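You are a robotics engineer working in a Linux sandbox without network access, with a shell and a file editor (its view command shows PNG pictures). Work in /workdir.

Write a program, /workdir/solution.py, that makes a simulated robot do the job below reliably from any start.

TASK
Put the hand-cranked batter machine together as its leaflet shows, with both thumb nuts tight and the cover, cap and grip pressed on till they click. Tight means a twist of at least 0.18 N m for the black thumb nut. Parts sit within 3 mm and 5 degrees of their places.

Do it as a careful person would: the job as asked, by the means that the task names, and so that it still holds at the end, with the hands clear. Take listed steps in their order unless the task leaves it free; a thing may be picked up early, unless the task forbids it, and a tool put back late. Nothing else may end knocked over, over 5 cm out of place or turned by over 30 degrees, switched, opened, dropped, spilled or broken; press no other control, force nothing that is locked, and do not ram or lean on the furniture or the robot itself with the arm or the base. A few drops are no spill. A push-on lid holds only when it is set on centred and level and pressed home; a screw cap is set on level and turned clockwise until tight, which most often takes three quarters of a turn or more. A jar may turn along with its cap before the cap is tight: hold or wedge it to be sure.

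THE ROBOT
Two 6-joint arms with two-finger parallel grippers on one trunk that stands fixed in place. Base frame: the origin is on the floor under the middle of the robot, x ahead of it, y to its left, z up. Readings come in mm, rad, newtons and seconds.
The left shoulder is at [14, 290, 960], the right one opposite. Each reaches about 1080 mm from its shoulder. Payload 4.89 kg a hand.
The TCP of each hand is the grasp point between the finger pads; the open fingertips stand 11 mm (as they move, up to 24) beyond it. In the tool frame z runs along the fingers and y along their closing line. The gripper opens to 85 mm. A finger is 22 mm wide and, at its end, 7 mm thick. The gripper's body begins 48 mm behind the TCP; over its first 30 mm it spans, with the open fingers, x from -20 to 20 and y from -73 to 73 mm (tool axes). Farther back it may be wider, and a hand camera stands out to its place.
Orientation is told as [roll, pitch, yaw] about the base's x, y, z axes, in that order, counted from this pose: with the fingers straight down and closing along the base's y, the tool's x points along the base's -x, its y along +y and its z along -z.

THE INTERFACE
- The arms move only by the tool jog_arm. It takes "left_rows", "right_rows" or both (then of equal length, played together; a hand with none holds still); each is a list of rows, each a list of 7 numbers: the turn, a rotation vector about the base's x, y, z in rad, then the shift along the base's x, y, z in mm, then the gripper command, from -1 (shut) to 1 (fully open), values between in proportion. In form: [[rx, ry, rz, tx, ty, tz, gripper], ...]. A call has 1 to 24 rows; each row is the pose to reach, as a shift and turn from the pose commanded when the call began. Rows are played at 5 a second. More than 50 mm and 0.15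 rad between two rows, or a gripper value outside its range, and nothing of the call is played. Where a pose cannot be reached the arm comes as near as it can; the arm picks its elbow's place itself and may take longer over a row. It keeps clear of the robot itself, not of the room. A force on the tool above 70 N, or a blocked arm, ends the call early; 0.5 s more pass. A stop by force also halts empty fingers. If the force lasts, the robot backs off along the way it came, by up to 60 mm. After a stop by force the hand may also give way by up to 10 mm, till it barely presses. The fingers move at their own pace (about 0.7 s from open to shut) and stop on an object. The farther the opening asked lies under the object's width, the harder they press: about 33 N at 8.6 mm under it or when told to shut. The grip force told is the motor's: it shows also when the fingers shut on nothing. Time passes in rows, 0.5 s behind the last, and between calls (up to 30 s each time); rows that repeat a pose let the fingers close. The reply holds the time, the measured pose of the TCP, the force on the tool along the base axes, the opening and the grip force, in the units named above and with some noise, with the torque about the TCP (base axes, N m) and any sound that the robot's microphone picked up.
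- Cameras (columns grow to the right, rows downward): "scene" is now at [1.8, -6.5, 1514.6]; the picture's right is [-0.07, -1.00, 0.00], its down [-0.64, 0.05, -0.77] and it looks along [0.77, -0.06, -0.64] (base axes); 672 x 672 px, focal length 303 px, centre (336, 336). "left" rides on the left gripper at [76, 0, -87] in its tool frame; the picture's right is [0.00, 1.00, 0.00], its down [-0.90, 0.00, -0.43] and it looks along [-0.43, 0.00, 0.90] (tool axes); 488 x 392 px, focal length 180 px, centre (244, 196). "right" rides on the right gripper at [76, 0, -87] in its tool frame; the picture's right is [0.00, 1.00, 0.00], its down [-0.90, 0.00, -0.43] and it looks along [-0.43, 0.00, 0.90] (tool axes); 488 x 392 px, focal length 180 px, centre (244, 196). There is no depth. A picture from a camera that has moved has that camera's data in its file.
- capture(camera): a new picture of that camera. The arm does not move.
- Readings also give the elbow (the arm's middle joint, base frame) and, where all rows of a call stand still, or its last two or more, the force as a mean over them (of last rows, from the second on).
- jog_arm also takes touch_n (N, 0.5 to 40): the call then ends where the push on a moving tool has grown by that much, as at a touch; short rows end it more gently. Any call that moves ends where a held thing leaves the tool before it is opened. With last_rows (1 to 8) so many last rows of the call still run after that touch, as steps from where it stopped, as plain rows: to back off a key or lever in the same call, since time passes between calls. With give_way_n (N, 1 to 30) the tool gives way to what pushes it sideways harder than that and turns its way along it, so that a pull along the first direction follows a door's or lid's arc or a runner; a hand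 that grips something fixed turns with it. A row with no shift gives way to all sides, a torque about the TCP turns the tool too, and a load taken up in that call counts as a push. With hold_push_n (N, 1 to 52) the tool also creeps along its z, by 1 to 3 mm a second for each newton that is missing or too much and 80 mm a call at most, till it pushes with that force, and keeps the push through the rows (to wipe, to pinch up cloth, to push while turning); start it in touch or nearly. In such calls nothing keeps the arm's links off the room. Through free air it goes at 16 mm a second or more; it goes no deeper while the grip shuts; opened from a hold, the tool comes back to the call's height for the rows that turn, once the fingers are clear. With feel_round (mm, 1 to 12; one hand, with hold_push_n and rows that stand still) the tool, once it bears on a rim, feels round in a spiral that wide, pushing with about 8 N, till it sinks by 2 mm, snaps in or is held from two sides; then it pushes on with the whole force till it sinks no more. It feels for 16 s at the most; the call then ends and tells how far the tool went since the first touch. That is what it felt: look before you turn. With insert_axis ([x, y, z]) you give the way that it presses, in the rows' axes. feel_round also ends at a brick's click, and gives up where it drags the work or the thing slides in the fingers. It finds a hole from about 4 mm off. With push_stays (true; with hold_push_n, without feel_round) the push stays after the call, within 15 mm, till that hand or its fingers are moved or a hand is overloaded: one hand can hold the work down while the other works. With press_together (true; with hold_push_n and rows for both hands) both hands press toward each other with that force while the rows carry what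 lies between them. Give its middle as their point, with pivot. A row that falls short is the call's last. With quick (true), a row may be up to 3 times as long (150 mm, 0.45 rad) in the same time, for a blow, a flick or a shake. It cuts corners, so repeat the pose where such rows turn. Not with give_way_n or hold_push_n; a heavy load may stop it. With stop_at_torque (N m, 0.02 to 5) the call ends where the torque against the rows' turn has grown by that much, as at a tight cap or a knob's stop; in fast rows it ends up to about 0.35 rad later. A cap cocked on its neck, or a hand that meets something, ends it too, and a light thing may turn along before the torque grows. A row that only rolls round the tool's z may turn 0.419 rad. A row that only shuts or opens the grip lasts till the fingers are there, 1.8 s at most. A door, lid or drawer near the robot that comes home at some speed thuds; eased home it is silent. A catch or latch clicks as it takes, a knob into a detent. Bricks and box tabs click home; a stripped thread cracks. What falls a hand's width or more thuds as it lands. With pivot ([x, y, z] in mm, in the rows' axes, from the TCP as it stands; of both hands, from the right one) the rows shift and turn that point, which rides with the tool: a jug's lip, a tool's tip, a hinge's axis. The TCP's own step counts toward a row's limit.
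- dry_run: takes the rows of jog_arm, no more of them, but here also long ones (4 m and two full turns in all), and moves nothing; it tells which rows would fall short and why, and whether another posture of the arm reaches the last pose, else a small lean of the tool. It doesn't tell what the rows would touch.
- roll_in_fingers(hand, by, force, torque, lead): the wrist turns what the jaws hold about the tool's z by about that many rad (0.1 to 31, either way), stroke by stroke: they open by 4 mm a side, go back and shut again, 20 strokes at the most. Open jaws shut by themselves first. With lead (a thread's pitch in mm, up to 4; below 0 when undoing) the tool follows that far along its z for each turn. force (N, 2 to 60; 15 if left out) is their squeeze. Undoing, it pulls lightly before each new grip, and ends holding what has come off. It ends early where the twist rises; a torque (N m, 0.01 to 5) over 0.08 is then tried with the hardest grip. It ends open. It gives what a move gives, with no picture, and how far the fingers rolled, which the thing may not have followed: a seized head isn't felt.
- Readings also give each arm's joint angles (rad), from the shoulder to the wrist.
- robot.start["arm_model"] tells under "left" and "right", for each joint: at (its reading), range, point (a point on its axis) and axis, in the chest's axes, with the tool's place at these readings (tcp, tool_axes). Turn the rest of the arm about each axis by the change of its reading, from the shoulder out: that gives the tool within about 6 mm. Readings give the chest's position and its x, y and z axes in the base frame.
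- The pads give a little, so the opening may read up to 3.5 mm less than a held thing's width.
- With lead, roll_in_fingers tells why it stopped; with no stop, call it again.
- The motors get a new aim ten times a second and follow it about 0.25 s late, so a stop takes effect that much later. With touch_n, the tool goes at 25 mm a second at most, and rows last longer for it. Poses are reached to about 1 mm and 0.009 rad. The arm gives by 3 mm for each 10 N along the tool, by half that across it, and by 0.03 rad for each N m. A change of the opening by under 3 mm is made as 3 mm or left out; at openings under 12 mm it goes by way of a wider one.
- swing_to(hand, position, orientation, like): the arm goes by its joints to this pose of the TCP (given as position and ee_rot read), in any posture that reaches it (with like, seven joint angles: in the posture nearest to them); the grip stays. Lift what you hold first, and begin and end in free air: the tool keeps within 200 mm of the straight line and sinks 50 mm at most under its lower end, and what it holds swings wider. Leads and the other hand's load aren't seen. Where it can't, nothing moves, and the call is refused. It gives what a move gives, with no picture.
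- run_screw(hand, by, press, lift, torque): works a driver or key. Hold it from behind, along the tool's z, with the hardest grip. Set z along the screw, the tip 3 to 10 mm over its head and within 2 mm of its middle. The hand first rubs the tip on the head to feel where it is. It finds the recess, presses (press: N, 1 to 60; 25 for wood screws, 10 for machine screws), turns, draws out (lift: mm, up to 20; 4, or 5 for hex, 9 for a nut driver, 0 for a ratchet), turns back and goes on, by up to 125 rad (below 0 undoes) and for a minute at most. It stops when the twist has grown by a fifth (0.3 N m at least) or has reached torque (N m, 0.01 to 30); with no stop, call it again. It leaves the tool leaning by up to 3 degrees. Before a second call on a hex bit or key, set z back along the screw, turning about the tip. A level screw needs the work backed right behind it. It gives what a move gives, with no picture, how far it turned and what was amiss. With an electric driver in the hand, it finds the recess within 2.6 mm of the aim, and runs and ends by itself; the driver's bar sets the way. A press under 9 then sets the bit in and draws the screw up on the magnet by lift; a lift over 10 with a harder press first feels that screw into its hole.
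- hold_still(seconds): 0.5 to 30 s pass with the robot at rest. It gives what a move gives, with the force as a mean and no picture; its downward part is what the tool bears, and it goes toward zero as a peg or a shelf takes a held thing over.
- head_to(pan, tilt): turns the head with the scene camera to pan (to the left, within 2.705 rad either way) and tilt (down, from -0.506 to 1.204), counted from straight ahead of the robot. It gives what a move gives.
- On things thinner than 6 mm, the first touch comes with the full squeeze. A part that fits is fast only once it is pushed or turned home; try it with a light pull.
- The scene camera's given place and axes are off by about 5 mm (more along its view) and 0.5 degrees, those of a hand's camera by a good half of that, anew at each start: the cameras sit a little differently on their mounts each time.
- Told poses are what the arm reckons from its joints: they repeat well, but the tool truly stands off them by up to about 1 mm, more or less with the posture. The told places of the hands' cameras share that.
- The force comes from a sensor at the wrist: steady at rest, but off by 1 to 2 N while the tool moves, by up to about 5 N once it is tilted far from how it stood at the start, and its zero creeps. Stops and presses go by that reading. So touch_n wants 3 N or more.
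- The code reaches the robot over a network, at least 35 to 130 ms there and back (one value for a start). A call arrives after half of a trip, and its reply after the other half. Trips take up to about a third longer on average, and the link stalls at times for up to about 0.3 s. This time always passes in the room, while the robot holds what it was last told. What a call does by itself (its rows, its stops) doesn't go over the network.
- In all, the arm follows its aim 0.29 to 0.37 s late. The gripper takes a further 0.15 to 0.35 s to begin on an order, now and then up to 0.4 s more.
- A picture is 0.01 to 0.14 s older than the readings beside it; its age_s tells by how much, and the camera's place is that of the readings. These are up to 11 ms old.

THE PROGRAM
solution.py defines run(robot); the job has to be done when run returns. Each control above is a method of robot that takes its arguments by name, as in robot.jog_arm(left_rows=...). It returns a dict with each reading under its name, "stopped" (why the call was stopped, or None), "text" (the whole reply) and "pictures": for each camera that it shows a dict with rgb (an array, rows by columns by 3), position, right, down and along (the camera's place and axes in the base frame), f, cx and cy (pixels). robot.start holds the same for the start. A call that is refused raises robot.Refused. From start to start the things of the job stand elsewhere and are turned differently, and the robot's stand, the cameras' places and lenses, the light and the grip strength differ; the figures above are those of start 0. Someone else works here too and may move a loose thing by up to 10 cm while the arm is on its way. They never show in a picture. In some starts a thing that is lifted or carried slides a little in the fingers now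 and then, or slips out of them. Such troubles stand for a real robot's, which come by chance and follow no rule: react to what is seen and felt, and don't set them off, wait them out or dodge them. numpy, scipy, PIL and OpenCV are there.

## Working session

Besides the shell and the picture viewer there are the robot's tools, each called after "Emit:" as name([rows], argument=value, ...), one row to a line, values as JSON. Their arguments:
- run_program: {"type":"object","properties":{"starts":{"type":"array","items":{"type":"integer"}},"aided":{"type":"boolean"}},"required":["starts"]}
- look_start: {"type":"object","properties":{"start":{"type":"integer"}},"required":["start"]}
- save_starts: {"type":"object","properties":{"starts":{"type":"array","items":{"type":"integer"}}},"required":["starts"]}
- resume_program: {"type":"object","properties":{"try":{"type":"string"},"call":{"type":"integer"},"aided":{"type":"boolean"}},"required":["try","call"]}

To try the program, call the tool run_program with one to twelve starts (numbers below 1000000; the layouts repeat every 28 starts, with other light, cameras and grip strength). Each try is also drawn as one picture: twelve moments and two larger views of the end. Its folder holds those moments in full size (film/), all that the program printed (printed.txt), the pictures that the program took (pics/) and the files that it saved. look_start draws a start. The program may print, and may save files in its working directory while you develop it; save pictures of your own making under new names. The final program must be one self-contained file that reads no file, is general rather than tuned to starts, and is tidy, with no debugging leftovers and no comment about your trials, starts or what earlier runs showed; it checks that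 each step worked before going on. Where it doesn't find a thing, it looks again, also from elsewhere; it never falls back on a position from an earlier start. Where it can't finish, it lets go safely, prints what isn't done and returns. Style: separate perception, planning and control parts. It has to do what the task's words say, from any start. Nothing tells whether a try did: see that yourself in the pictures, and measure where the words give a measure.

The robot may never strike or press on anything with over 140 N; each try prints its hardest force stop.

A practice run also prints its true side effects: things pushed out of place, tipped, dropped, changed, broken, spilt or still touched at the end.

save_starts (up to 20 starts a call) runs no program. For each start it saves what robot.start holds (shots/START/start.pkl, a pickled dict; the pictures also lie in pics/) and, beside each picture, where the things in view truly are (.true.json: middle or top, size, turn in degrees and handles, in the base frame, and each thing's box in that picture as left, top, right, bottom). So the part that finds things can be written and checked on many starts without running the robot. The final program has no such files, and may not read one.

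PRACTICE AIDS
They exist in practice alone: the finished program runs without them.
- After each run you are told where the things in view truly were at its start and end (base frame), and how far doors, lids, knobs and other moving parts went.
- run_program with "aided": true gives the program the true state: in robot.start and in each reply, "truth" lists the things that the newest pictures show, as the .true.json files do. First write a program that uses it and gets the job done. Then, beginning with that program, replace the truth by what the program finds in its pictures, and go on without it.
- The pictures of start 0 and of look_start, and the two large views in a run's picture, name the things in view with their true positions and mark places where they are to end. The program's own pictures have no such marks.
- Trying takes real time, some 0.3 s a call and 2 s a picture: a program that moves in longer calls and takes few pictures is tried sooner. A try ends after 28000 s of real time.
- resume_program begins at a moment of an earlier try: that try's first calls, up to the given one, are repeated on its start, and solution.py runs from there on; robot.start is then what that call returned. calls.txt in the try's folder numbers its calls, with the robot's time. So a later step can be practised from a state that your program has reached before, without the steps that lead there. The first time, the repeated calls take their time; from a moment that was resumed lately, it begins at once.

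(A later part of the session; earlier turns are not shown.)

```bash
cd /workdir && cat src/c_finding.py src/d_planning.py
```

```text
# ======================================================================================
# Perception: finding the things on the table and keeping track of them
# ======================================================================================

# What each thing is spotted by: the height and colour of its widest face, and that face's period.
FACES = {"stand": (BASE_TOP, "green", 180), "bowl": (91, "cream", 0), "bridge": (PLATE, "green", 180),
         "holder": (HOLDER_TOP, "wood", 180), "large gear": (12, "red", 20), "small gear": (12, "gold", 40),
         "nut": (9, "black", 0), "grip": (22, "brown", 0), "cap": (7, "red", 0), "cover": (27, "clear", 180),
         "crank": (CRANK_TOP, "steel", 360)}
GEAR_DISCS = {"small gear": 13.0, "large gear": 27.0}
FOUND, SEEN = 0.15, 0.3

# Red (1) and green (-1) spots of the leaflet's print: across the sheet, and up it.
LEAFLET_SPOTS = np.array([
    [-66, 18, 1], [-164, 22, 1], [150, 48, 1], [50, 76, 1], [-10, 88, 1], [50, 134, 1], [152, 146, 1], [-64, 48, 1],
    [-194, 24, -1], [70, 26, -1], [186, 34, -1], [116, 36, -1], [20, 38, -1], [116, 62, -1], [186, 62, -1],
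    [-136, 110, -1], [-36, 110, -1], [166, 110, -1], [46, 112, -1], [-174, 118, -1]])


def ground_grid(cell, height):
    x, y = np.meshgrid(*(np.arange(low, high, cell) for low, high in WORK_AREA.T))
    return np.stack([x, y, np.full_like(x, height)], -1)


def along_outline(outline, step):
    """Points at even steps round a closed outline."""
    closed = np.r_[outline, outline[:1]]
    lengths = np.r_[0, np.cumsum(np.linalg.norm(np.diff(closed, axis=0), axis=1))]
    stations = np.linspace(0, lengths[-1], max(4, int(lengths[-1] / step)), endpoint=False)
    return np.stack([np.interp(stations, lengths, column) for column in closed.T], -1)


def complex_slope(image):
    return (ndimage.gaussian_filter(image, (0.8, 0.8, 0), order=(0, 1, 0))
            + 1j * ndimage.gaussian_filter(image, (0.8, 0.8, 0), order=(1, 0, 0)))


def face_pattern(outlines, half):
    """Kernels for a face, given in cells: its area against its surround, and its edges' directions."""
    area = np.zeros((2 * half + 1, 2 * half + 1), np.float32)
    cv2.fillPoly(area, [np.round(outlines[0] + half).astype(np.int32)], 1)
    surround = cv2.dilate(area, np.ones((7, 7))) - cv2.dilate(area, np.ones((3, 3)))
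    edges = np.zeros(area.shape, np.complex64)
    for outline in outlines:
        points = along_outline(outline, 0.5)
        tangents = unit(np.roll(points, -1, 0) - np.roll(points, 1, 0)) @ [1, 1j]
        cols, rows = np.round(points + half).astype(int).T
        np.add.at(edges, (rows, cols), -tangents ** 2)
    edges /= np.abs(edges).sum()
    return area / area.sum() - surround / surround.sum(), edges.real, edges.imag


def spot(view, kind, foot, count=3):
    """The likeliest upright poses of a part anywhere in the view, each with a score up to 1."""
    height, colour, period = FACES[kind]
    outlines = min(SHAPES[kind], key=lambda piece: abs(piece[0] - height) - 0.1 * piece[2])[3]
    if kind in GEAR_DISCS:
        outlines, period = [arc(GEAR_DISCS[kind])], 0
    middle = (outlines[0].max(0) + outlines[0].min(0)) / 2
    radius = np.linalg.norm(outlines[0] - middle, axis=1).max()
    cell = 3.0 if radius > 50 else 2.0
    grid = ground_grid(cell, foot + height)
    pixels = view.project(grid)
    shown = view.shows(pixels)
    slope = complex_slope(sample(view.channels, pixels))
    edges = (slope ** 2).sum(2) / ((np.abs(slope) ** 2).sum(2) + 0.025 ** 2) * shown
    likeness = view.likeness(colour, pixels) * shown
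    layers = (0 * likeness, 2 * edges.real * likeness, 2 * edges.imag * likeness) if colour == "steel" \
        else (likeness, edges.real, edges.imag)
    yaws = -np.arange(0, max(period * DEG, 1e-6), 3 * cell / radius)
    scores = np.array([sum(cv2.filter2D(layer.astype(np.float32), -1, kernel, borderType=cv2.BORDER_CONSTANT)
                           for layer, kernel in zip(layers, face_pattern(
                               [(line - middle) @ pose(yaw=yaw)[:2, :2].T / cell for line in outlines],
                               int(radius / cell) + 5))) for yaw in yaws]) / 2
    best = scores.max(0)
    rows, cols = np.nonzero((best == ndimage.maximum_filter(best, 2 * int(radius / cell) + 1)) & (best > 0.25))
    places = sorted(zip(best[rows, cols], rows, cols), reverse=True)[:count]
    return [(pose(*grid[row, col, :2], foot, yaws[scores[:, row, col].argmax()]) @ pose(*-middle), float(score))
            for score, row, col in places]


def upright(kind, height=0.0):
    """The spread of a fit that keeps a part upright."""
    return 5, 5, height, 0, 0, 0 if kind in (*ROUND, "beater") else 0.1


def locate(view, part, others, reach=5.0, yaws=(0.0,), spread=None):
    """A part's pose near where it is thought to be, and how sure the picture makes that (0 to 1)."""
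    frame, _ = search(view, part, others, reach, yaws)
    frame, support = refine([view], part.at(frame), others, spread or upright(part.kind))
    edges = Edges(view, part.at(frame), others, most=200)
    return frame, support * min(1.0, 2 * edges.colouring(frame))


def tooth_turns(kind):
    """The turns to try on a part whose teeth may stand anyhow."""
    return np.linspace(-0.5, 0.5, 6, endpoint=False) * FACES[kind][2] * DEG if kind in GEAR_DISCS else (0.0,)


def align_square(view, gear):
    """Of the poses that leave a gear's teeth as they are, the one that also fits its square."""
    x, y = np.meshgrid(*[np.arange(-10, 10.1, 0.5)] * 2)
    height = HUB_TOP + 5 if gear.kind == "large gear" else FACES[gear.kind][0]
    patch = sample(view.channels, view.project(carry(gear.pose, np.stack([x, y, 0 * x + height], -1))))
    slope = complex_slope(patch)[np.hypot(x, y) < 7.5]
    angle = np.angle((slope ** 4 / (np.abs(slope) ** 3 + 1e-12)).sum()) / 4
    turns = np.arange(-4, 5) * FACES[gear.kind][2] * DEG
    note("square", round(angle / DEG, 1))
    frame = gear.pose @ pose(yaw=turns[np.argmin(np.abs(wrap(turns - angle, np.pi / 2)))])
    return frame @ pose(yaw=np.pi) if gear.kind == "large gear" and yaw_of(frame) > 0 else frame


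def locate_gripped(view, part, others):
    """A part's pose once the fingers have shut on it, which squares flat sides up with the pads."""
    yaws = (0, np.pi / 2) if part.kind == "large gear" else tooth_turns(part.kind)
    frame, quality = locate(view, part, others, 4.0, yaws)
    note("gripped", part.kind, fmt(frame), "q %.2f" % quality, "nominal", fmt(part.pose))
    return align_square(view, part.at(frame)) if part.kind == "small gear" else frame


def likeliest_slip(edges, frame, pivot, spread, count):
    """The best of so many random slips about the pivot: the part's pose after it, and its score."""
    draws = np.random.default_rng(0).normal(size=(count, 6))
    points, scores = carry(inverse(pivot), edges.points), []
    for slips in np.split(draws * spread, count // 500):
        moved = np.einsum("nij,pj->pni", Rotation.from_rotvec(slips[:, 3:]).as_matrix(), points) + slips[:, :3]
        scores.append(np.tanh(edges.strength(edges.view.project(carry(frame @ pivot, moved))) / 0.06).sum(0))
    scores = np.concatenate(scores) - 1.5 * (draws ** 2).sum(1)
    slip = draws[scores.argmax()] * spread
    return frame @ pivot @ motion(slip[:3], slip[3:]) @ inverse(pivot), scores.max()


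def locate_carried(view, part, others, width):
    """A held part's pose: the one that it had, unless the picture shows that it has slid or tipped."""
    pivot = inverse(part.pose) @ pose(*carry(view.tool, (0, 0, fingertip(width) - 6)), yaw_of(view.tool))
    droop = 0.08 if part.kind == "bowl" else 0.004
    firm, slid, tipped = np.array([(0.4, 0.3, 0.4, 0.004, 0.004, 0.004), (0.6, 0.3, 5, 0.004, 0.004, 0.004),
                                   (1.5, 0.4, 5, droop, 0.1, 0.004)])
    edges = Edges(view, part, others, most=400)
    if len(edges.points) < 15:
        return part.pose
    result, (_, best) = part.pose, likeliest_slip(edges, part.pose, pivot, firm, 1000)
    for spread, count, lead in ((slid, 2000, 8), (tipped, 15000, 10 if part.kind == "beater" else 22)):
        frame, score = likeliest_slip(edges, part.pose, pivot, spread, count)
        note("carried" if lead == 8 else "  or", part.kind, fmt(part.pose), "->", fmt(frame), "n %d from %.0f to %.0f" % (len(edges.points), best, score))
        if score > best + lead:
            result, best = refine([view], part.at(frame), others, spread / 2, pivot, (5, 3, 2, 1.5))[0], score
    return result


def find_part(views, kind, foot):
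    """The pose of a part that stands upright at this height anywhere in the views, or None."""
    finds = [(score * unit(view.camera[:3, 3] - frame[:3, 3])[2], view, frame)
             for view in views for frame, score in spot(view, kind, foot)]
    best = (FOUND, None)
    for score, view, frame in sorted(finds, key=lambda find: -find[0]):
        if score > best[0]:
            frame, quality = locate(view, Part(kind, frame), [], yaws=tooth_turns(kind))
            if score * quality > best[0]:
                best = (score * quality, frame)
    note("found", kind, round(best[0], 2), best[1] is not None and fmt(best[1]))
    return best[1]


def find_leaflet(views):
    """The pose of the middle of the leaflet's lower edge, or None."""
    across, up, sign = LEAFLET_SPOTS.T
    spots = np.c_[across, up * np.sin(LEAFLET_LEAN), up * np.cos(LEAFLET_LEAN)]
    places = ground_grid(6.0, TABLE).reshape(-1, 3)
    best = (0.3, None)
    for yaw in np.arange(-130, -49, 2) * DEG:
        points = places[:, None] + carry(pose(yaw=yaw), spots)
        total, count = 0.0, 0.0
        for view in views:
            pixels = view.project(points)
            shown = view.shows(pixels)
            total = total + np.clip(sample(view.channels[..., 1], pixels) * sign / 0.08, -1, 1) * shown
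            count = count + shown
        agreement = total / np.maximum(count, 1)
        scores = np.minimum(agreement[:, sign > 0].mean(1), agreement[:, sign < 0].mean(1))
        if scores.max() > best[0]:
            best = (scores.max(), pose(*places[scores.argmax()], yaw))
    note("leaflet", best[0])
    return best[1]


class Bench:
    """What is known of the things on the table."""

    def __init__(self):
        self.leaflet = Part("leaflet", None)
        self.parts = [self.leaflet] + [Part(kind, None) for kind in (*FACES, "nut", "small gear")]
        self.machine = self.of_kind("stand")

    def of_kind(self, kind):
        return [part for part in self.parts if part.kind == kind]

    def loose(self, kind):
        return [part for part in self.of_kind(kind) if part not in self.machine]

    def others(self, *left_out):
        return [part for part in self.parts if part.pose is not None and part not in left_out]

    def landmark(self):
        """The part that tells best where the machine stands."""
        return [part for part in self.machine if part.kind in ("stand", "bridge")][-1]

    def move(self, part, frame):
        """Notes a part's new pose, and those of its riders."""
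        for rider in self.parts:
            if rider.base is part:
                self.move(rider, frame @ inverse(part.pose) @ rider.pose)
        part.pose = frame

    def move_machine(self, landmark_pose):
        stand = self.machine[0]
        self.move(stand, landmark_pose @ inverse(self.landmark().pose) @ stand.pose)

    def sight(self, view, part, reach=8.0, yaws=(0.0,), spread=None):
        """Corrects a part's pose from a close view; tells whether it is there."""
        frame, quality = locate(view, part, self.others(part), reach, yaws, spread)
        note("sight", part.kind, fmt(frame), "q %.2f moved %.1f" % (quality, distance(frame, part.pose)))
        if quality > SEEN and part is self.landmark():
            self.move_machine(frame)
        elif quality > SEEN:
            self.move(part, frame)
        return quality > SEEN

    def survey(self, views):
        """Finds the things anew, the large ones first; gives those that the views don't show."""
        if self.leaflet.pose is None:
            self.leaflet.pose = find_leaflet(views)
        if self.leaflet.pose is None:
            return list(self.parts)
        loose = [part for kind in FACES for part in self.loose(kind)]
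        missing, hiding = [], [self.leaflet]
        for part in [self.landmark(), *loose]:
            for view, thing in itertools.product(views, hiding):
                view.mask_part(thing)
            laden = part in self.machine and len(self.machine) > 1
            frame = self.find_machine(views) if laden else find_part(views, part.kind, self.foot(part))
            if frame is None:
                missing.append(part)
            hiding = self.enter(part, frame) if frame is not None else []
        return missing

    def find_machine(self, views):
        """The pose of the landmark, which the parts on it partly hide; or None."""
        mark, best = self.landmark(), (SEEN, None)
        views = sorted(views, key=lambda view: distance(view.camera, mark.pose))[:2]
        spots = [frame for view in views for frame, _ in spot(view, mark.kind, self.foot(mark))]
        for start in [mark.pose] + [frame for frame in spots if distance(frame, mark.pose) < 150]:
            start = min((start, start @ pose(yaw=np.pi)), key=lambda frame: angle_between(frame, mark.pose))
            rest = [part.at(start @ inverse(mark.pose) @ part.pose) for part in self.machine if part is not mark]
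            frame, _ = search(views[0], mark.at(start), rest, 20.0, np.arange(-10, 11, 2) * DEG)
            frame, support = refine(views, mark.at(frame), rest, upright(mark.kind))
            best = max(best, (support, frame), key=lambda find: find[0])
        note("machine", round(best[0], 2), best[1] is not None and fmt(best[1]))
        return best[1]

    def foot(self, part):
        if part.kind != "bridge":
            return TABLE
        return TABLE + (SHOULDER if part in self.machine else REST_TOP)

    def enter(self, part, frame):
        """Notes a part that was found; gives it together with what belongs to it."""
        if part.pose is None:
            part.pose = frame
            if part.kind == "holder":
                self.parts += [Part("beater", frame @ pose(x, 0, HOLDER_TOP), part) for x in (-SLOT_X, SLOT_X)]
            if part.kind == "bridge":
                self.parts.append(Part("rest", at_height(frame, TABLE)))
        if part in self.machine:
            self.move_machine(frame)
            return self.machine
        self.move(part, frame)
        return [each for each in self.parts if part in (each, each.base)]


# ======================================================================================
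# Planning: the steps, the grasps, and the ways over the things on the table
# ======================================================================================

class Step(NamedTuple):
    """A step of the leaflet: a kind of part goes to an offset from the part of an earlier step."""
    name: str
    kind: str
    base: str
    offset: np.ndarray


STEPS = [
    Step("bowl", "bowl", "stand", pose(z=BASE_TOP)),
    Step("bridge", "bridge", "stand", pose(z=SHOULDER)),
    Step("left thumb nut", "nut", "bridge", pose(-POST_X, 0, PLATE)),
    Step("right thumb nut", "nut", "bridge", pose(POST_X, 0, PLATE)),
    Step("left beater", "beater", "bridge", pose(-SLOT_X, 0, PLATE)),
    Step("right beater", "beater", "bridge", pose(SLOT_X, 0, PLATE)),
    Step("left small gear", "small gear", "left beater", pose(z=COLLAR, yaw=np.pi)),
    Step("right small gear", "small gear", "right beater", pose(z=COLLAR)),
    Step("large gear", "large gear", "bridge", pose(z=PLATE)),
    Step("cover", "cover", "bridge", pose(z=PLATE)),
    Step("crank", "crank", "large gear", pose(z=HUB_TOP)),
    Step("cap", "cap", "large gear", pose(z=HUB_TOP + CRANK_TOP)),
    Step("grip", "grip", "crank", pose(CRANK_LENGTH, 0, CRANK_TOP)),
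]


class Seat(NamedTuple):
    """How a kind of part goes in."""
    entry: float            # the height over its place at which it meets its seat
    rest: float = 0.0       # the height at which it rests until it is screwed or pressed home
    stand_off: float = 0.0  # the share of the camera's way to the seat that the hand goes for a look


SEATS = {"bowl": Seat(8, stand_off=1.0), "bridge": Seat(22, stand_off=0.4), "nut": Seat(12, rest=7.5),
         "beater": Seat(BLADE), "small gear": Seat(20), "large gear": Seat(15, stand_off=0.3),
         "cover": Seat(25, rest=1.3, stand_off=0.6), "crank": Seat(20), "cap": Seat(11, rest=1.5),
         "grip": Seat(21, rest=1.5)}


class Pinch(NamedTuple):
    """A place to take a part by."""
    width: float            # between the fingers
    tips: tuple             # where the fingers end, in the part's frame
    yaws: tuple = (0,)      # of the hand on the part, in degrees; each also turned by half a turn
    leans: tuple = (0,)     # in degrees; each either way
    flare: float = 0.0      # of the wall between the fingers, in degrees

    def holds(self):
        """The tool's poses in the part's frame."""
        x, y, z = self.tips
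        leans = np.unique(np.outer(np.radians(self.leans), (1, -1)))
        return [motion((x, y, z + 11 * abs(np.sin(lean))), (self.flare * DEG, 0, 0))
                @ tool_pose(0, 0, 0, yaw * DEG + flip, lean) @ pose(z=-fingertip(self.width))
                for yaw in self.yaws for flip in (0, np.pi) for lean in leans]


# The surest pinch comes first.
PINCHES = {
    "bowl": [Pinch(4, (0, -77, 69), flare=4.5)],
    "bridge": [Pinch(74, (0, 0, -5), leans=(0, 10))],
    "nut": [Pinch(27.5, (0, 0, 4)), Pinch(27.5, (0, 0, 7.5)), Pinch(27.5, (0, 0, 3), leans=(10, 20))],
    "beater": [Pinch(10, (0, 0, 5.5), (0, 90), (0, 10, 20, 30))],
    "small gear": [Pinch(31, (0, 0, 2), tuple(range(10, 180, 20)), (0, 10, 20))],
    "large gear": [Pinch(10, (0, 0, 30), (0, 90), (0, 10))],
    "cover": [Pinch(68.5, (0, 0, 8), (0, 12, -12), (0, 15)), Pinch(68.5, (0, 0, 14), (0, 24, -24), (0, 15, 25)),
              *(Pinch(42, (x, 0, 10), leans=(0, 15, 25)) for x in (-SLOT_X - 2, SLOT_X + 2))],
    "crank": [Pinch(15, (25, 0, 1.5), leans=(0, 10, 20)), Pinch(24, (0, 0, 1.5), (0, 15, -15), (0, 10, 20)),
              Pinch(8, (CRANK_LENGTH, 0, 11), (0, 30, 60, 90, 120, 150), (0, 15))],
    "cap": [Pinch(19, (0, 0, 2.5), leans=(0, 10, 20, 28))],
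    "grip": [Pinch(25, (0, 0, 14), leans=(0, 15, 25))],
}
SIDES = {"left": 1, "right": -1}
WIDE_OPEN, LONGEST_STRETCH, WIDEST_ROLL = 85.0, 805.0, 2.9


def rest_pose(side):
    return tool_pose(520, 400 * SIDES[side], 1030)


def survey_poses(round_number):
    """Places from which to look over the table; each round looks from somewhere else."""
    shift, sideways, yaw = [(0, 0, 0), (-70, -60, 0.5), (-20, 70, -0.5)][round_number]
    return [(side, tool_pose(x + shift, y + sideways, 1030, yaw)) for side, x, y in
            (("right", 780, -150), ("right", 880, -350), ("left", 800, 20), ("left", 780, 200))]


class Posture:
    """The arm behind a tool pose: its heading, stretch and last joint's roll, and its wrist's links."""

    def __init__(self, side, tool):
        shoulder = np.array([60, 420 * SIDES[side], 960])
        wrist = carry(tool, (0, 0, -242))
        x, y, _ = wrist - shoulder
        self.heading = np.arctan2(y, x) + SIDES[side] * np.arcsin(min(1, 134 / np.hypot(x, y)))
        across = pose(yaw=self.heading)[:3, 1]
        link = unit(np.cross(tool[:3, 2], across))
        corner = wrist - 100 * link
        forearm = corner + 134 * SIDES[side] * across
        self.stretch = np.linalg.norm(forearm - shoulder)
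        self.roll = abs(np.arctan2(link @ tool[:3, 1], -link @ tool[:3, 0]))
        self.reachable = 300 < self.stretch < LONGEST_STRETCH and self.roll < WIDEST_ROLL
        self.links = np.linspace([wrist, corner, forearm], [corner, forearm, 0.7 * forearm + 0.3 * shoulder],
                                 4).reshape(-1, 3)


@functools.lru_cache
def hand_spheres(width):
    """Points on the gripper and its camera, and spheres that fill its body: rows of x, y, z and radius."""
    points = [(x, *point) for half, corners in hand_links(width) for x in (-half, 0, half)
              for point in along_outline(cv2.convexHull(np.float32(corners))[:, 0], 8)]
    for low, high in (((66, -14, -118), (101, 14, -83)), ((-55, -16, -120), (-32, 16, -82))):
        points += itertools.product(*np.linspace(low, high, 4).T)
    return np.array([(*point, 0) for point in points] + [(0, 0, z, 40) for z in range(-220, -99, 20)])


@functools.lru_cache
def surface(kind):
    points = np.array([(*point, z) for z, _, _, outlines in SHAPES[kind] for point in along_outline(outlines[0], 8)])
    return points[np.unique(points // 8, axis=0, return_index=True)[1]]


class Hand(NamedTuple):
    """A hand as the planner sees it: its opening, and the surface of its load in the tool frame."""
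    side: str
    width: float
    load: np.ndarray = np.zeros((0, 3))


class Terrain:
    """The things on the table as solid down to it, with the distance to them from all places above it."""

    CELL, HEIGHT = np.array([4.0, 4.0, 2.0]), 300.0
    ORIGIN = np.r_[WORK_AREA[0], TABLE]

    def __init__(self, parts):
        ground = np.full(((WORK_AREA[1] - WORK_AREA[0] + [120, 0]) / self.CELL[:2]).astype(int), -1, np.float32)
        lines = [(carry(part.pose, np.c_[line, np.full(len(line), z)]) - self.ORIGIN) / self.CELL
                 for part in parts for z, _, _, outlines in SHAPES[part.kind] for line in outlines]
        for line in sorted(lines, key=lambda line: line[:, 2].max()):
            cv2.fillPoly(ground, [np.round(line[:, 1::-1]).astype(np.int32)], float(line[:, 2].max()) + 0.5)
        free = np.arange(self.HEIGHT / self.CELL[2]) > ground[..., None]
        self.space = ndimage.distance_transform_edt(free, sampling=self.CELL)

    def spheres(self, hand, tool):
        own, links = hand_spheres(round(hand.width)), Posture(hand.side, tool).links
        return (np.r_[carry(tool, np.r_[own[:, :3], hand.load]), links],
                np.r_[own[:, 3], np.zeros(len(hand.load)), np.full(len(links), 55)])

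    def gaps(self, points):
        index = np.clip(np.round((points - self.ORIGIN) / self.CELL), 0, np.array(self.space.shape) - 1).astype(int)
        return self.space[tuple(index.T)] + np.maximum(points[:, 2] - TABLE - self.HEIGHT, 0)

    def room(self, hand, tool):
        """The least distance from the hand, its wrist and its load to any thing."""
        points, radii = self.spheres(hand, tool)
        return float((self.gaps(points) - radii).min())

    def lifted(self, hand, tool, margin=25.0):
        """The pose raised until it has a margin to all things and to the table."""
        points, radii = self.spheres(hand, tool)
        lift = max(0.0, TABLE + margin - points[:, 2].min())
        while (self.gaps(points + lift * UP) - radii).min() < margin:
            lift += 4
        return raised(tool, lift)

    def route(self, hand, start, end):
        """Poses that lead from above the start to above the end, bowed towards the robot if need be; or None."""
        yaws, leans = [], []
        for tool in (start, end):
            heading = Posture(hand.side, tool).heading
            yaws.append(heading + wrap(yaw_of(tool @ FINGERS_DOWN) - heading))
            leans.append(inverse(pose(*tool[:3, 3], yaws[-1])) @ tool)
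        for margin, bow in itertools.product((25, 14), (0, 60, 130, 220)):
            shares = np.linspace(0, 1, 2 + int(max((distance(start, end) + 3 * bow) / 15, np.ptp(yaws) / 0.12)))
            line = [pose(-bow * np.sin(np.pi * share)) @ motion(between(start, end, share)[:3, 3])
                    @ pose(yaw=np.interp(share, (0, 1), yaws)) @ between(*leans, share) for share in shares]
            heights = np.array([self.lifted(hand, tool, margin)[2, 3] for tool in line])
            heights = np.minimum(np.maximum.accumulate(heights), np.maximum.accumulate(heights[::-1])[::-1])
            route = [at_height(tool, height) for tool, height in zip(line, ndimage.maximum_filter1d(heights, 3))]
            if all(Posture(hand.side, tool).reachable for tool in route[1:]):
                return route
        return None


class Grasp(NamedTuple):
    """The hand as it comes down, the tool's pose in the part's frame, and the part's width there."""
    hand: Hand
    hold: np.ndarray
    width: float


def awkwardness(terrain, hand, tool, lift):
    """The cost of a pose from which the hand must be able to rise; infinite where it can't be there."""
    low, high = Posture(hand.side, tool), Posture(hand.side, raised(tool, lift))
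    if not (low.reachable and high.reachable) or low.roll > WIDEST_ROLL - 0.1:
        return np.inf
    room = terrain.room(hand, tool)
    if room < 3:
        return np.inf
    return 0.01 * max(0, 25 - room) ** 2 + max(0, 9 - room) + 0.5 * low.roll + max(0, high.stretch - 740) / 25


def plan_setting(terrain, hand, kind, hold, goal):
    """The cost and the part's pose of the best way to set it in, with room to let go."""
    hand = Hand(hand.side, min(WIDE_OPEN, hand.width + 14))
    if SEATS[kind].rest and not Posture(hand.side, tool_pose(*raised(goal, 90)[:3, 3])).reachable:
        return np.inf, goal
    return min(((awkwardness(terrain, hand, raised(frame @ hold, 20), SEATS[kind].entry + 30), frame)
                for frame in like_poses(kind, goal)), key=lambda way: way[0])


def plan_look(terrain, hand, kind, hold, goal):
    """The tool's pose for a look at the seat, past the part in the hand."""
    over = terrain.lifted(hand, goal @ hold)
    for share in np.linspace(SEATS[kind].stand_off, 0, 6):
        tool = terrain.lifted(hand, pose(*share * (goal - over @ NOMINAL_MOUNT)[:2, 3]) @ over)
        if Posture(hand.side, raised(tool, 20)).stretch < LONGEST_STRETCH - 15:
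            return tool
    return over


def plan_grasp(others, tools, part, goal):
    """The best grasp that takes a part to its goal, or None; tools tells where each hand is now."""
    terrain = Terrain(others)
    surroundings = Terrain([other for other in others if other is not part.base]) if part.base else terrain
    lift = BLADE + 30 if part.kind == "beater" else 60
    ways = []
    for (rank, pinch), side in itertools.product(enumerate(PINCHES[part.kind]), tools):
        for hold in pinch.holds():
            base_cost, setting = plan_setting(terrain, Hand(side, pinch.width), part.kind, hold, goal)
            base_cost += 2 * rank + 8 * tilt_of(hold @ FINGERS_DOWN)
            for turn, slack in itertools.product(like_poses(part.kind, pose()), (24, 14)):
                hand, tool = Hand(side, min(WIDE_OPEN, pinch.width + slack)), part.pose @ turn @ hold
                cost = (base_cost + awkwardness(surroundings, hand, tool, lift) - slack / 10
                        + distance(tools[side], tool) / 400 + 0.6 * angle_between(tools[side], tool))
                if cost < np.inf:
                    ways.append((cost, Grasp(hand, turn @ hold, pinch.width), setting @ hold))
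    for cost, grasp, end in sorted(ways, key=lambda way: way[0])[:40]:
        loaded = Hand(grasp.hand.side, grasp.width, carry(inverse(grasp.hold), surface(part.kind)))
        if terrain.route(loaded, part.pose @ grasp.hold, end):
            note("plan", part.kind, grasp.hand[:2], fmt(part.pose @ grasp.hold @ FINGERS_DOWN), "room %.0f cost %.1f set yaw %.0f" % (surroundings.room(grasp.hand, part.pose @ grasp.hold), cost, yaw_of(end @ FINGERS_DOWN) / DEG))
            return grasp
    return None
```

```bash
cd /workdir && cat w/ed.py w/dev.py w/build.py w/st.sh w/tr.py; ls w src; ls runs | tail -30
```

```text
def sub(f,*pairs):
    import glob
    f=glob.glob('/workdir/src/'+f+'_*')[0] if len(f)==1 else f
    s=open(f).read()
    for a,b in zip(pairs[::2],pairs[1::2]):
        if isinstance(a,tuple):
            i=s.index(a[0]);j=s.index(a[1],i) if a[1] else len(s);s=s[:i]+b+s[j:]
        else:
            assert a in s,(f,a)
            s=s.replace(a,b)
    open(f,'w').write(s)
import sys,glob,pickle,time,json,os
sys.path.insert(0,'/workdir/w')
from PIL import Image,ImageDraw
from vt import ld,tile
note=print
for _f in sorted(glob.glob('/workdir/src/[a-e]*.py')): exec(compile(open(_f).read(),_f,'exec'))
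np.set_printoptions(precision=2,suppress=True,linewidth=170)
def overlay(view,part,others=(),size=480,label='',pad=8):
    e=Edges(view,part,others,most=3000);px=e.pixels(part.pose)
    if not len(px): px=np.array([[0,0],[487,391]])
    c=(px.min(0)+px.max(0))/2;h=(px.max(0)-px.min(0)).max()/2+pad;s=size/2/h
    M=np.array([[s,0,size/2-c[0]*s],[0,s,size/2-c[1]*s]])
    im=Image.fromarray(cv2.warpAffine((np.clip(view.rgb*.65,0,1)**.8*255).astype('u1'),M,(size,size),flags=cv2.INTER_CUBIC));d=ImageDraw.Draw(im)
    for p,k in zip(px,e.contrast.any(1)):
        x,y=M@[*p,1];d.point((round(x),round(y)),fill=(0,255,255) if k else (255,0,255))
    d.text((2,2),label,fill=(255,255,0));return im
def fmt(T): return '%.2f %.2f %.2f yaw %.2f tilt %.2f'%(*T[:3,3],yaw_of(T)/DEG,tilt_of(T)/DEG)
def load(run):
    log,fits=pickle.load(open(sorted(glob.glob(f'/workdir/runs/{run}*'))[0]+'/log.pkl','rb'))
    for n,k,r in log:
        for p in r.get('pictures',{}).values(): p['rgb']=cv2.imdecode(p['rgb'],1)
    return log,fits
def shots(log):
    out=[];last=None
    for i,(n,k,r) in enumerate(log):
        if 'left_position' in r:last=r
        if n=='capture': c=k['camera'];out.append(dict(i=i,side=c,pic=r['pictures'][c],width=last.get(c+'_width'),truth=r.get('truth'),last=last))
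    return out
KINDS={'batter machine stand':'stand','enamel batter bowl':'bowl','gear bridge':'bridge','paddle beater':'beater','small gear':'small gear','large gear':'large gear','crank arm':'crank','black thumb nut':'nut','gear cover':'cover','red hub cap':'cap','wooden crank grip':'grip','beater holder':'holder'}
def true_parts(things):
    out=[]
    for t in things:
        k=KINDS.get(t['name'])
        if not k:continue
        T=pose(*t['centre'][:2],t['foot_top_z'][0]+(92 if k=='beater' else 0),t['yaw']*DEG)@pose(-25.5 if k=='crank' else 0)
        if not any(p.kind==k and distance(p.pose,T)<3 for p in out):out.append(Part(k,T))
    return out
def surveys(pat='runs/01[34]_*'):
    for d in sorted(glob.glob(pat)):
        S=shots(load(d[5:])[0]);things=sum((s['truth'] for s in S),[])
        M={s['side']:find_mount(s['pic'])[0] for s in S[:2]}
        yield d[9:],[View(s['pic'],M[s['side']],85) for s in S],true_parts(things),things
def moment(run,n,_c={}):
    """view, parts, arm state at capture n"""
    if run not in _c:_c[run]=load(run)
    log,fits=_c[run];S=dict(f for f in fits if not isinstance(f[0],tuple))[n];name,kw,r=log[n];side=kw['camera'];a=S['arms'][side]
    v=View(r['pictures'][side],max(a['mounts'],key=lambda m:m[1])[0],a['width'])
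    return v,[Part(k,T) for k,T,b in S['parts']],a
"""build.py dev [extra.py] | final | resume RUN STEPNAME [extra.py]"""
import sys,glob,re,pickle,base64
src=''.join(open(f).read() for f in sorted(glob.glob('/workdir/src/[a-f]*.py')))
mode=sys.argv[1];extra=''.join(open(f).read() for f in sys.argv[2:] if f.endswith('.py'))
if mode=='final': src=''.join(l for l in src.splitlines(True) if not l.lstrip().startswith('note('))
else:
    src+=open('/workdir/w/logwrap.py').read()
    if mode=='resume':
        d=sorted(glob.glob(f'/workdir/runs/{sys.argv[2]}*'))[0];log,fits=pickle.load(open(d+'/log.pkl','rb'))
        key,S=[f for f in fits if isinstance(f[0],tuple) and f[0][1]==sys.argv[3]][0]
        n=max(int(l[1:].split()[0]) for l in open(d+'/calls_log.txt') if l[0]=='#' and 'capture' not in l and int(l[1:].split()[0])<=key[2])
        src+='_BASE=%d\n_RESUME=%r\n'%(n,base64.b64encode(pickle.dumps(S)));print('resume',d[9:],'call',n)
    src+=extra
open('/workdir/solution.py','w').write(src);compile(src,'s','exec')
#!/bin/bash
# st.sh run "step name" [occurrence] [cols]
awk -v s="==== STEP $2" -v k=${3:-1} '/==== STEP/{on=0} index($0,s){n++; if(n==k)on=1} on' /workdir/runs/$1/calls_log.txt | grep -v "^   found\|^     or " | sed -E "s/ tilt 0(\.0)?( |$)/ /g; s/capture \| //; s/stopped in row [0-9]+ \((left|right) hand\): //; s/'stopped': //; s/ insert=\[0, 0, -1\]//; s/ T [-0-9.]+,[-0-9.]+,/ Tz/; s/ r (-?0(\.00[0-9])?,){2}/ r /; s/ [0-9]+s ([lr]) n/ \1/; s/  +/ /g" | cut -c1-${4:-150}
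"""tr.py RUN NAME: true pose of a thing whenever it changes"""
import sys,pickle,re
d='/workdir/runs/'+sys.argv[1];log,f=pickle.load(open(d+'/log.pkl','rb'));step={};s='';base=None
for l in open(d+'/calls_log.txt'):
    if '==== STEP' in l:s=l.split('STEP')[1].strip()
    if l[0]=='#':
        n=int(l[1:].split()[0]);base=n-1 if base is None else base;step[n-base]=s
for name in sys.argv[2:]:
    seen=[];out=[]
    for i,(n,k,r) in enumerate(log):
        if n!='capture':continue
        for t in r.get('truth',[]):
            if name in t['name'] and 'holder' not in t['name'].replace(name,''):
                v=(*t['centre'],t['yaw'],t['tilt'])
                if not any(max(abs(a-b) for a,b in zip(v,w))<=1 for w in seen[-4:]):
                    seen.append(v);out.append('#%d[%s] %g,%g,%g y%g t%g'%(i+base,''.join(w[0] for w in step[i].split()[:-1])+(step[i].split() or [''])[-1],*v))
    print(sys.argv[1][4:],name+':',' '.join(out))
src:
a_geometry.py
b_vision.py
c_finding.py
d_planning.py
e_control.py
f_job.py

w:
a.png
all.txt
b.png
build.py
c.png
d.png
dev.py
e1.py
e2.py
e3.py
e4.py
e5.py
e6.py
e7.py
e8.py
ed.py
ex.sh
exlib.py
last.sh
layouts.pkl
lf0.png
lf1.png
lf2.png
lib0.py
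logwrap.py
m0.png
m1.png
sheet.py
show.py
sil.npy
sil.py
sil2.py
st.sh
t1.py
t10.py
t11.py
t12.py
t13.py
t14.py
t2.py
t3.py
t4.py
t5.py
t6.py
t7.py
t8.py
t9.py
tr.py
vt.py
016_start17
017_start1
017_start10
017_start6
017_start7
018_start0
018_start1
018_start10
018_start11
018_start2
018_start3
018_start4
018_start5
018_start6
018_start7
018_start8
018_start9
019_start1
020_start10
020_start11
020_start12
020_start13
020_start14
020_start15
020_start16
020_start18
020_start19
020_start20
020_start8
020_start9
```

```bash
cd /workdir; cat w/logwrap.py; bash w/st.sh 020_start13 "crank" 1 170; bash w/st.sh 020_start13 "cap" 1 170; bash w/st.sh 020_start12 "grip" 1 170
```

```text
# ---- development wrapper
import pickle as _pk, builtins as _b, traceback as _tb, time as _time, base64 as _b64
_NAMES={'stand':'machine stand','bowl':'batter bowl','bridge':'gear bridge','beater':'paddle beater','small gear':'small gear','large gear':'large gear','crank':'crank arm','nut':'black thumb nut','cover':'gear cover','cap':'hub cap','grip':'crank grip'}
def _l(v): return ','.join('%g'%round(x,3) for x in v)
class _Log:
    def __init__(s, robot):
        s._r = robot; s.start = robot.start; s.Refused = robot.Refused; s.log = [('start', {}, robot.start)]; s.last = robot.start; s.kind='stand'
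        s.f = open('calls_log.txt', 'w')
    def __getattr__(s, name):
        def call(**kw):
            try: r = getattr(s._r, name)(**kw)
            except s.Refused as e:
                print('REFUSED', name, e); raise
            s.log.append((name, kw, r)); n=len(s.log)-1+_BASE
            if 'left_position' in r:
                s.last = r
                h = kw.get('hand') or ('left' if 'left_rows' in kw else 'right')
                rows = kw.get(h + '_rows', [[0] * 7])
                ex = {k[:40]: (('touch' if 'changed by as much' in v else v[:130]) if isinstance(v, str) else v) for k, v in r.items() if v and not k.startswith(('stopped in', 'left_', 'right_', 'left joints', 'right joints', 'chest', 'head', 'text', 'truth', 'time_s', 'pictures'))}
                line = '#%d %.0fs %s n%d %s p %s r %s F %s T %s w%.1f %s' % (n, r['time_s'], h[0], len(rows), ' '.join('%s=%s'%(k[:6],v) for k, v in kw.items() if not k.endswith('t_rows') and k != 'hand'), _l(r[h + '_position']), _l(r[h + '_ee_rot']), _l(r[h + '_force']), _l(r[h + '_wrist_torque']), r[h + '_width'], ex or '')
            else:
                line = '#%d %s' % (n, name) + ''.join(' | TRUE %s z%g yaw %g tilt %g'%(_l(t['centre'][:2]),t['foot_top_z'][0],t['yaw'],t['tilt']) for t in r.get('truth',[]) if _NAMES[s.kind] in t['name'])
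                if _A: _FITS.append((len(s.log)-1,_state(_A)))
            s.f.write(line + '\n'); s.f.flush()
            return r
        return call
_run = run
_L = _A = None
_FITS = []
_BASE = 0
_RESUME = None
def _state(A):
    P=A.bench.parts;ix=lambda p:None if p is None else P.index(p)
    return dict(parts=[(p.kind,p.pose,ix(p.base)) for p in P],machine=[ix(p) for p in A.bench.machine],done={k:ix(p) for k,p in A.done.items()},arms={s:dict(mounts=list(a.mounts),opening=a.opening,hold=a.hold,part=ix(a.part),width=a.width) for s,a in A.arms.items()})
def _restore(A,S):
    P=[Part(k,T) for k,T,b in S['parts']]
    for p,(k,T,b) in zip(P,S['parts']): p.base=None if b is None else P[b]
    A.bench.parts=P;A.bench.leaflet=P[0];A.bench.machine=[P[i] for i in S['machine']];A.done={k:P[i] for k,i in S['done'].items()};A.unsure=False
    for s,a in A.arms.items(): a.mounts=S['arms'][s]['mounts'];a.opening=S['arms'][s]['opening']
def print(*a):
    _b.print(*a)
    if _L: _L.f.write('>> ' + ' '.join(map(str, a)) + '\n')
def note(*a):
    global _A
    if a[0]=='step':
        _L.kind=a[1];_A=a[3];a=('==== STEP',a[2]);_FITS.append((('step',a[1],len(_L.log)-1+_BASE),_state(_A)))
    line='   ' + ' '.join(map(str, a)) + '\n'
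    if line!=_L.__dict__.get('line'): _L.f.write(line)
    _L.line=line
def fmt(T): return '%.1f %.1f %.1f yaw %.1f tilt %.1f' % (*T[:3, 3], yaw_of(T) / DEG, tilt_of(T) / DEG)
def _resumed(self):
    _restore(self,_pk.loads(_b64.b64decode(_RESUME)))
    for step in STEPS:
        if step.name not in self.done: self.do(step)
def run(robot):
    global _L
    _L = _Log(robot); t = _time.time()
    if _RESUME: Assembly.build=_resumed
    try: _run(_L)
    except Exception: note(_tb.format_exc()); print('CRASH', _tb.format_exc().splitlines()[-1])
    finally:
        import resource; note('real time %.0f cpu %.0f rss %d' % (_time.time() - t, _time.process_time(), resource.getrusage(0).ru_maxrss//1024))
        for n, k, r in _L.log:
            for p in r.get('pictures', {}).values(): p['rgb'] = cv2.imencode('.png', np.asarray(p['rgb']))[1]
        _pk.dump((_L.log, _FITS), open('log.pkl', 'wb')); _L.f.close()
 ==== STEP crank
 plan crank ('right', 32) 602.7 -17.2 776.4 yaw 31.4 room 16 cost 3.7 set yaw 28
#276 r1 p 755.1,-2.7,973.8 r 1.327 F 0.2,0.1,-0.2 Tz-0.02 w85.2 
#277 r1 p 755,-2.6,974.1 r 1.327 F 0.2,0.1,-0.2 Tz-0.03 w31.6 
#278 r9 p 602.2,-17.6,821.1 r 0.546 F 0.4,0.2,0.3 Tz0 w31.6 
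#279 TRUE 603,11 z740 yaw -89 
 sight crank 602.9 36.7 740.0 yaw -89.5 q 0.60 moved 1.4
#280 r1 p 603.6,-17.4,810.5 r 0.538 F 0,-0.1,0.4 Tz0.01 w31.6 
#281 r7 touch_=8.0 p 603.2,-17.1,776.2 r 0.538 F 0,-0.1,0.4 Tz0.01 w31.6 
#282 r1 p 603.1,-17.1,776.1 r 0.529 F 0.3,0,0.3 Tz0.02 w8.0 
#283 TRUE 603,11 z740 yaw -89 
 gripped crank 602.6 37.2 740.0 yaw -89.4 tilt 0.5 q 0.60 nominal 602.1 37.1 740.0 yaw -89.7 tilt 0.5
#284 r3 touch_=12.0 p 602.8,-17.2,790.8 r 0.529 F 0,-0.1,-0.8 Tz-0.02 w8.0 
#285 r11 p 753.2,-57,986 r 0.484 F -0.2,0.3,-0.3 Tz0 w8.0 
#286 TRUE 754,-28 z950 yaw -92 
 carried crank 755.2 -2.5 950.4 yaw -92.0 -> 755.1 -2.4 949.9 yaw -91.9 n 278 from 98 to 100
 sight bridge 755.7 -2.7 864.0 yaw -91.4 q 0.79 moved 0.3
 goal 755.7 -2.8 903.3 yaw -91.7 tool 753.3 -56.9 938.9 yaw 28.0 
#287 r1 p 753.1,-56.8,986.1 r 0.484 F -0.2,0,-0.2 Tz0 w8.0 
#288 r2 p 753.1,-56.5,973.3 r 0.492 F 0.2,0.3,0.3 Tz0.01 w8.0 
#289 r19 touch_=5.0 p 753.7,-56.8,939.2 r 0.494 F 0,-0.6,4 Tz0.03 w8.0 
 gap [0.1 0.3 0.7]
#290 r4 hold_p=7.0 p 753.6,-56.8,938.4 r 0.494 F -0.4,-0.6,5.7 Tz0.02 w8.0 
#291 r2 p 753.4,-56.7,938.6 r 0.492 F 0.8,0,2.9 Tz-0.02 w8.0 
 gap [-0.1 0.3 -0.1]
#292 TRUE 755,-28 z903 yaw -91 tilt 1
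 carried crank 755.4 -2.3 902.9 yaw -91.5 -> 755.1 -2.3 903.2 yaw -91.4 n 257 from 74 to 74
 gap [-0.1 0.3 -0.1]
#293 r1 p 753.6,-56.8,937.6 r 0.492 F 0.5,0.2,0.3 Tz0 w22.4 
#294 r4 p 753.1,-57,973.2 r 0.492 F 0.4,0.1,-0.3 Tz-0.03 w22.4 
#295 TRUE 755,-28 z902 yaw -92 tilt 2
 seated crank 754.8 -2.8 903.3 yaw -92.7 q 0.63 off 0.9 1.0
 ==== STEP cap
 plan cap ('right', 43) 879.8 -106.3 767.7 yaw 15.0 room 13 cost 2.4 set yaw 13
#296 r1 p 753.2,-56.8,978.3 r 0.492 F 0.4,0,-0.3 Tz-0.02 w22.4 
#297 r1 p 753.1,-56.8,978.3 r 0.492 F 0.2,0.2,-0.1 Tz-0.03 w43.6 
#298 r8 p 879.4,-106.5,811.8 r 0.264 F 0.3,0.3,0.3 Tz0.01 w43.6 
#299 TRUE 879,-105 z740 yaw -100 
 sight cap 878.0 -105.1 740.0 yaw -0.0 q 0.98 moved 2.2
#300 r1 p 877.4,-105.3,802.4 r 0.255 F 0.3,-0.1,0.2 Tz0 w43.6 
#301 r7 touch_=8.0 p 878.3,-105.5,767.5 r 0.255 F 0.2,0.1,0.4 Tz0 w43.6 
#302 r1 p 878.3,-105.5,767.6 r 0.255 F 0.3,0.2,0.4 Tz0 w20.0 
#303 TRUE 879,-106 z740 yaw -100 
 gripped cap 878.1 -105.4 740.0 yaw -0.4 tilt 0.6 q 0.90 nominal 877.8 -105.6 740.0 yaw -0.4 tilt 0.6
#304 r3 touch_=12.0 p 878.2,-105.6,782.5 r 0.255 F 0.3,0.1,-0.2 Tz-0.02 w20.0 
#305 r11 p 755,-3.3,979.2 r 0.237 F 0.9,-0.1,0.3 Tz-0.02 w20.0 
#306 TRUE 756,-3 z951 yaw -101 tilt 1
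 carried cap 754.9 -2.6 951.4 yaw -1.4 tilt 0.3 -> 754.8 -2.5 951.0 yaw -1.4 tilt 0.3 n 72 from 61 to 61
 sight bridge 755.3 -2.2 864.0 yaw -91.4 q 0.72 moved 0.6
 goal 755.3 -2.4 912.3 yaw -1.7 tool 755.1 -2.5 939.5 yaw 13.3 
#307 r1 p 755.1,-2.5,979 r 0.229 F 0.4,-0.2,0.4 Tz-0.01 w20.0 
#308 r2 p 755.1,-2.3,965.6 r 0.229 F 0.1,0.4,0.5 Tz0 w20.0 
#309 r14 touch_=5.0 p 754.8,-2.1,943.3 r 0.229 F 0.2,0.5,1.4 Tz0 w20.0 {'touch'}
 gap [-0.2 0.3 2.3]
#310 r4 hold_p=7.0 p 754.9,-2,943.2 r 0.229 F -0.1,0.1,6 Tz-0.01 w20.0 
#311 r2 p 755,-2,943.2 r 0.229 F 0.2,0.1,3.3 Tz0 w20.0 
 gap [0. 0.4 2.2]
#312 r4 hold_p=8.0 feel_r=4.0 p 754.8,-3.7,943.6 r 0.232 F 2.4,4.8,8.4 Tz-0.01 w19.6 {'the right tool went since the first touc': [0.1, -1.6, 0.2]}
#313 r2 p 754.7,-3.7,943.9 r 0.232 F 1.8,2.5,2.8 Tz-0.01 w19.6 
 gap [-0.3 -1. 2.9]
#314 r5 touch_=12.0 p 754.6,-4.5,964.1 r 0.234 F 0.1,0.1,-0.4 Tz-0.02 w19.6 
#315 r2 p 754.5,-2.7,978.6 r 0.234 F 0.1,0.4,-0.1 Tz-0.03 w19.6 
#316 TRUE 755,-3 z951 yaw -100 tilt 2
 carried cap 754.5 -2.5 951.0 yaw -1.7 -> 754.4 -2.4 950.6 yaw -1.6 n 73 from 61 to 61
 sight bridge 755.4 -2.2 864.0 yaw -91.5 q 0.71 moved 0.1
 goal 755.4 -2.3 912.3 yaw -1.7 tool 755.1 -2.5 939.5 yaw 13.3 
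#317 r1 p 754.5,-2.8,978.7 r 0.234 F 0.3,0.2,0.1 Tz-0.02 w19.6 
#318 r2 p 754.3,-2.9,964.9 r 0.234 F 0.1,0.1,0.7 Tz-0.01 w19.6 
#319 r14 touch_=5.0 p 755.3,-2.2,943.3 r 0.234 F 0.2,0.1,1.1 Tz0.01 w19.6 {'touch'}
 gap [0.2 0.3 2.3]
#320 r4 hold_p=7.0 p 755.6,-2.1,943.2 r 0.234 F 0.1,0,7.5 Tz0.01 w19.6 
#321 r2 p 755.1,-2,943.5 r 0.234 F 0.4,0.4,0.8 Tz0.01 w19.6 
 gap [-0.2 0.3 2.5]
#322 r4 hold_p=8.0 feel_r=4.0 p 756,-3.2,943.1 r 0.225 F 0.5,3.1,7.8 Tz-0.01 w19.6 {'the right tool went since the first touc': [0.6, -1.1, -0.1]}
#323 r2 p 755.9,-2.9,943.1 r 0.225 F 0.4,1.2,3 Tz-0.02 w19.6 
 gap [ 0.7 -0.4 2.1]
#324 r1 p 756,-3.8,941.9 r 0.225 F 0.1,0.1,0.1 Tz-0.01 w33.6 
#325 r4 p 756.3,-3.8,977.2 r 0.225 F 0,0,-0.2 Tz-0.01 w33.6 
#326 r2 p 755.2,-2.8,977.2 r 0.225 F 0.2,0,-0.3 Tz0 w33.6 
#327 r1 p 755.2,-2.8,977.2 r 0.225 F 0.4,0,-0.3 Tz0 w0.0 
#328 r3 p 755.2,-2.5,961.2 r 0.225 F -0.1,0.1,0.4 Tz0.02 w0.0 
#329 r7 touch_=4.0 p 755.4,-2.3,953.4 r 0.225 F 0.1,0.3,1.3 Tz0.01 w0.0 {'touch'}
 press from 1.9
#330 r4 hold_p=15 p 755.7,-2,953.1 r 0.225 F -1.8,-0.7,14.8 Tz0.01 w0.0 
#331 r2 p 755,-2,953.3 r 0.225 F 0.7,-0.1,3.1 Tz0.01 w0.0 
#332 r4 hold_p=25 p 755.5,-2.1,952.8 r 0.225 F -2.1,0.1,24.3 Tz0.01 w0.0 
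#333 r2 p 755.2,-2,953.2 r 0.225 F 1.1,0.1,6.8 Tz0 w0.0 
#334 r4 hold_p=35 p 755.1,-2.2,951.7 r 0,-0.011,0.225 F -1.2,-1.6,32.1 Tz0 w0.0 {'heard': 'snap'}
#335 r2 p 754.9,-2.2,952 r 0.225 F 1.5,-0.1,7 Tz-0.01 w0.0 
#336 r3 p 754.5,-2.2,978.8 r 0.225 F -0.1,0.2,-0.3 Tz-0.01 w0.0 
#337 r1 p 754.5,-2.2,978.8 r 0.225 F 0.2,0.4,-0.4 Tz-0.01 w50.0 
#338 TRUE 756,-2 z914 yaw -95 
 seated cap 756.5 -1.8 912.3 yaw -1.7 q 0.89 off 1.3 0.0
 ==== STEP grip
 plan grip ('right', 49) 744.9 -234.3 778.9 yaw 15.0 room 58 cost -1.0 set yaw 16
#316 r1 p 757.8,11,979.3 r 0.312 F -0.5,1.3,-0.2 Tz0.01 w49.7 
#317 r1 p 757.8,11,979.3 r 0.312 F -0.8,1.5,-0.2 Tz0.01 w49.7 
#318 r10 p 744.6,-234.3,822.9 r 0.26 F -1.2,0.5,0.5 Tz0.01 w49.7 
#319 TRUE 746,-235 z740 yaw -64 
 sight grip 745.0 -234.9 740.0 yaw -0.0 q 0.99 moved 0.7
#320 r1 p 745,-235.4,813.4 r 0.26 F -1.7,0.6,0.4 Tz0.03 w49.7 
#321 r7 touch_=8.0 p 744.7,-235.1,777.8 r 0.26 F -1,0.7,0.3 Tz0.02 w49.7 
#322 r1 p 744.6,-235.2,777.8 r 0.26 F -0.8,0.7,0.4 Tz0.02 w24.8 
#323 TRUE 747,-235 z740 yaw -64 
 gripped grip 745.5 -235.5 740.0 yaw -0.1 q 0.85 nominal 744.3 -235.5 740.0 yaw -0.1 
#324 r3 touch_=12.0 p 744.7,-235.4,793.3 r 0.26 F -1.5,0.6,-1 Tz0.01 w24.8 
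#325 r12 p 758.5,-43.9,998 r 0.277 F -1.5,0.1,-0.9 Tz0.02 w24.8 
#326 TRUE 760,-44 z960 yaw -63 
 carried grip 758.9 -44.0 960.0 yaw 0.9 tilt 0.4 -> 758.8 -43.9 959.6 yaw 0.9 tilt 0.4 n 103 from 53 to 53
 sight bridge 758.3 10.3 864.0 yaw -88.0 q 0.77 moved 0.6
 sight crank 760.1 10.8 903.3 yaw -87.2 tilt 1.6 q 0.52 moved 2.2
 goal 762.7 -42.8 913.8 yaw 2.8 tilt 1.6 tool 761.5 -41.9 951.5 yaw 17.8 tilt 1.6
#327 r1 p 761.4,-41.6,998.3 r -0.028,0.009,0.307 F -1.5,1.2,0 Tz0.03 w24.8 
#328 r2 p 761.5,-41.6,987.4 r -0.028,0.011,0.305 F -1.1,0.9,0.3 Tz0.03 w24.8 
#329 r19 touch_=5.0 p 761.9,-41.6,969.6 r -0.028,0.009,0.305 F -2,1,1.8 Tz0.05 w24.8 {'touch'}
 gap [ 0.3 0.2 16.6]
#330 r4 hold_p=8.0 feel_r=4.0 p 765.7,-44.5,950.1 r -0.01,0.017,0.298 F -1,1.2,1.5 Tz0.03 w24.5 {'it sank and bears again, or is held from two sides; the commanded pose i
 gap [ 3.6 -2.2 -2.9]
#331 r1 p 765.5,-44.2,948.8 r -0.01,0.017,0.298 F -1.2,0.8,-0.2 Tz0.03 w38.5 
#332 r4 p 765.5,-44.5,984 r -0.01,0.017,0.298 F -1.4,0.9,-0.9 Tz0.02 w38.5 
#333 r2 p 762.8,-41.8,985.3 r 0.299 F -1,0.5,-1.1 Tz0.02 w38.5 
#334 r1 p 762.9,-41.8,985.3 r 0.299 F -1,0.5,-1 Tz0.01 w0.0 
#335 r2 p 762.9,-41.8,985.3 r 0.299 F -1,0.5,-1 Tz0.01 w0.0 
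#336 r7 touch_=4.0 p 763,-41.6,972.8 r 0.299 F -0.7,1.3,1 Tz0.03 w0.0 
 press from -2.2
#337 r4 hold_p=15 p 763.1,-41.4,971.9 r 0.299 F -1.8,0.6,14 Tz0.02 w0.0 
#338 r2 p 762.6,-41.7,972.2 r 0.298 F -0.1,1.1,4.4 Tz0.02 w0.0 
#339 r4 hold_p=25 p 763,-41.2,970.8 r 0,-0.012,0.298 F -3.2,-0.3,23.4 Tz0.01 w0.0 {'heard': 'snap'}
#340 r2 p 762.2,-41.5,971.2 r 0.298 F -0.2,1.4,5.7 Tz0.04 w0.0 
#341 r3 p 761.4,-41.8,998.1 r 0.298 F -1.4,1,-0.3 Tz0.01 w0.0 
#342 r1 p 761.4,-41.8,998.1 r 0.298 F -1.6,0.9,-0.1 Tz0.02 w50.0 
#343 TRUE 768,-44 z911 yaw -58 tilt 3
 seated grip 765.9 -44.8 913.9 yaw 2.8 tilt 1.6 q 0.75 off 3.7 0.0
#344 r12 p 520.2,-399.6,1029.9 r 0 F -1,0.1,-0.9 Tz0.02 w50.0 
>> The batter machine is together.
 real time 1043 cpu 73 rss 509
```

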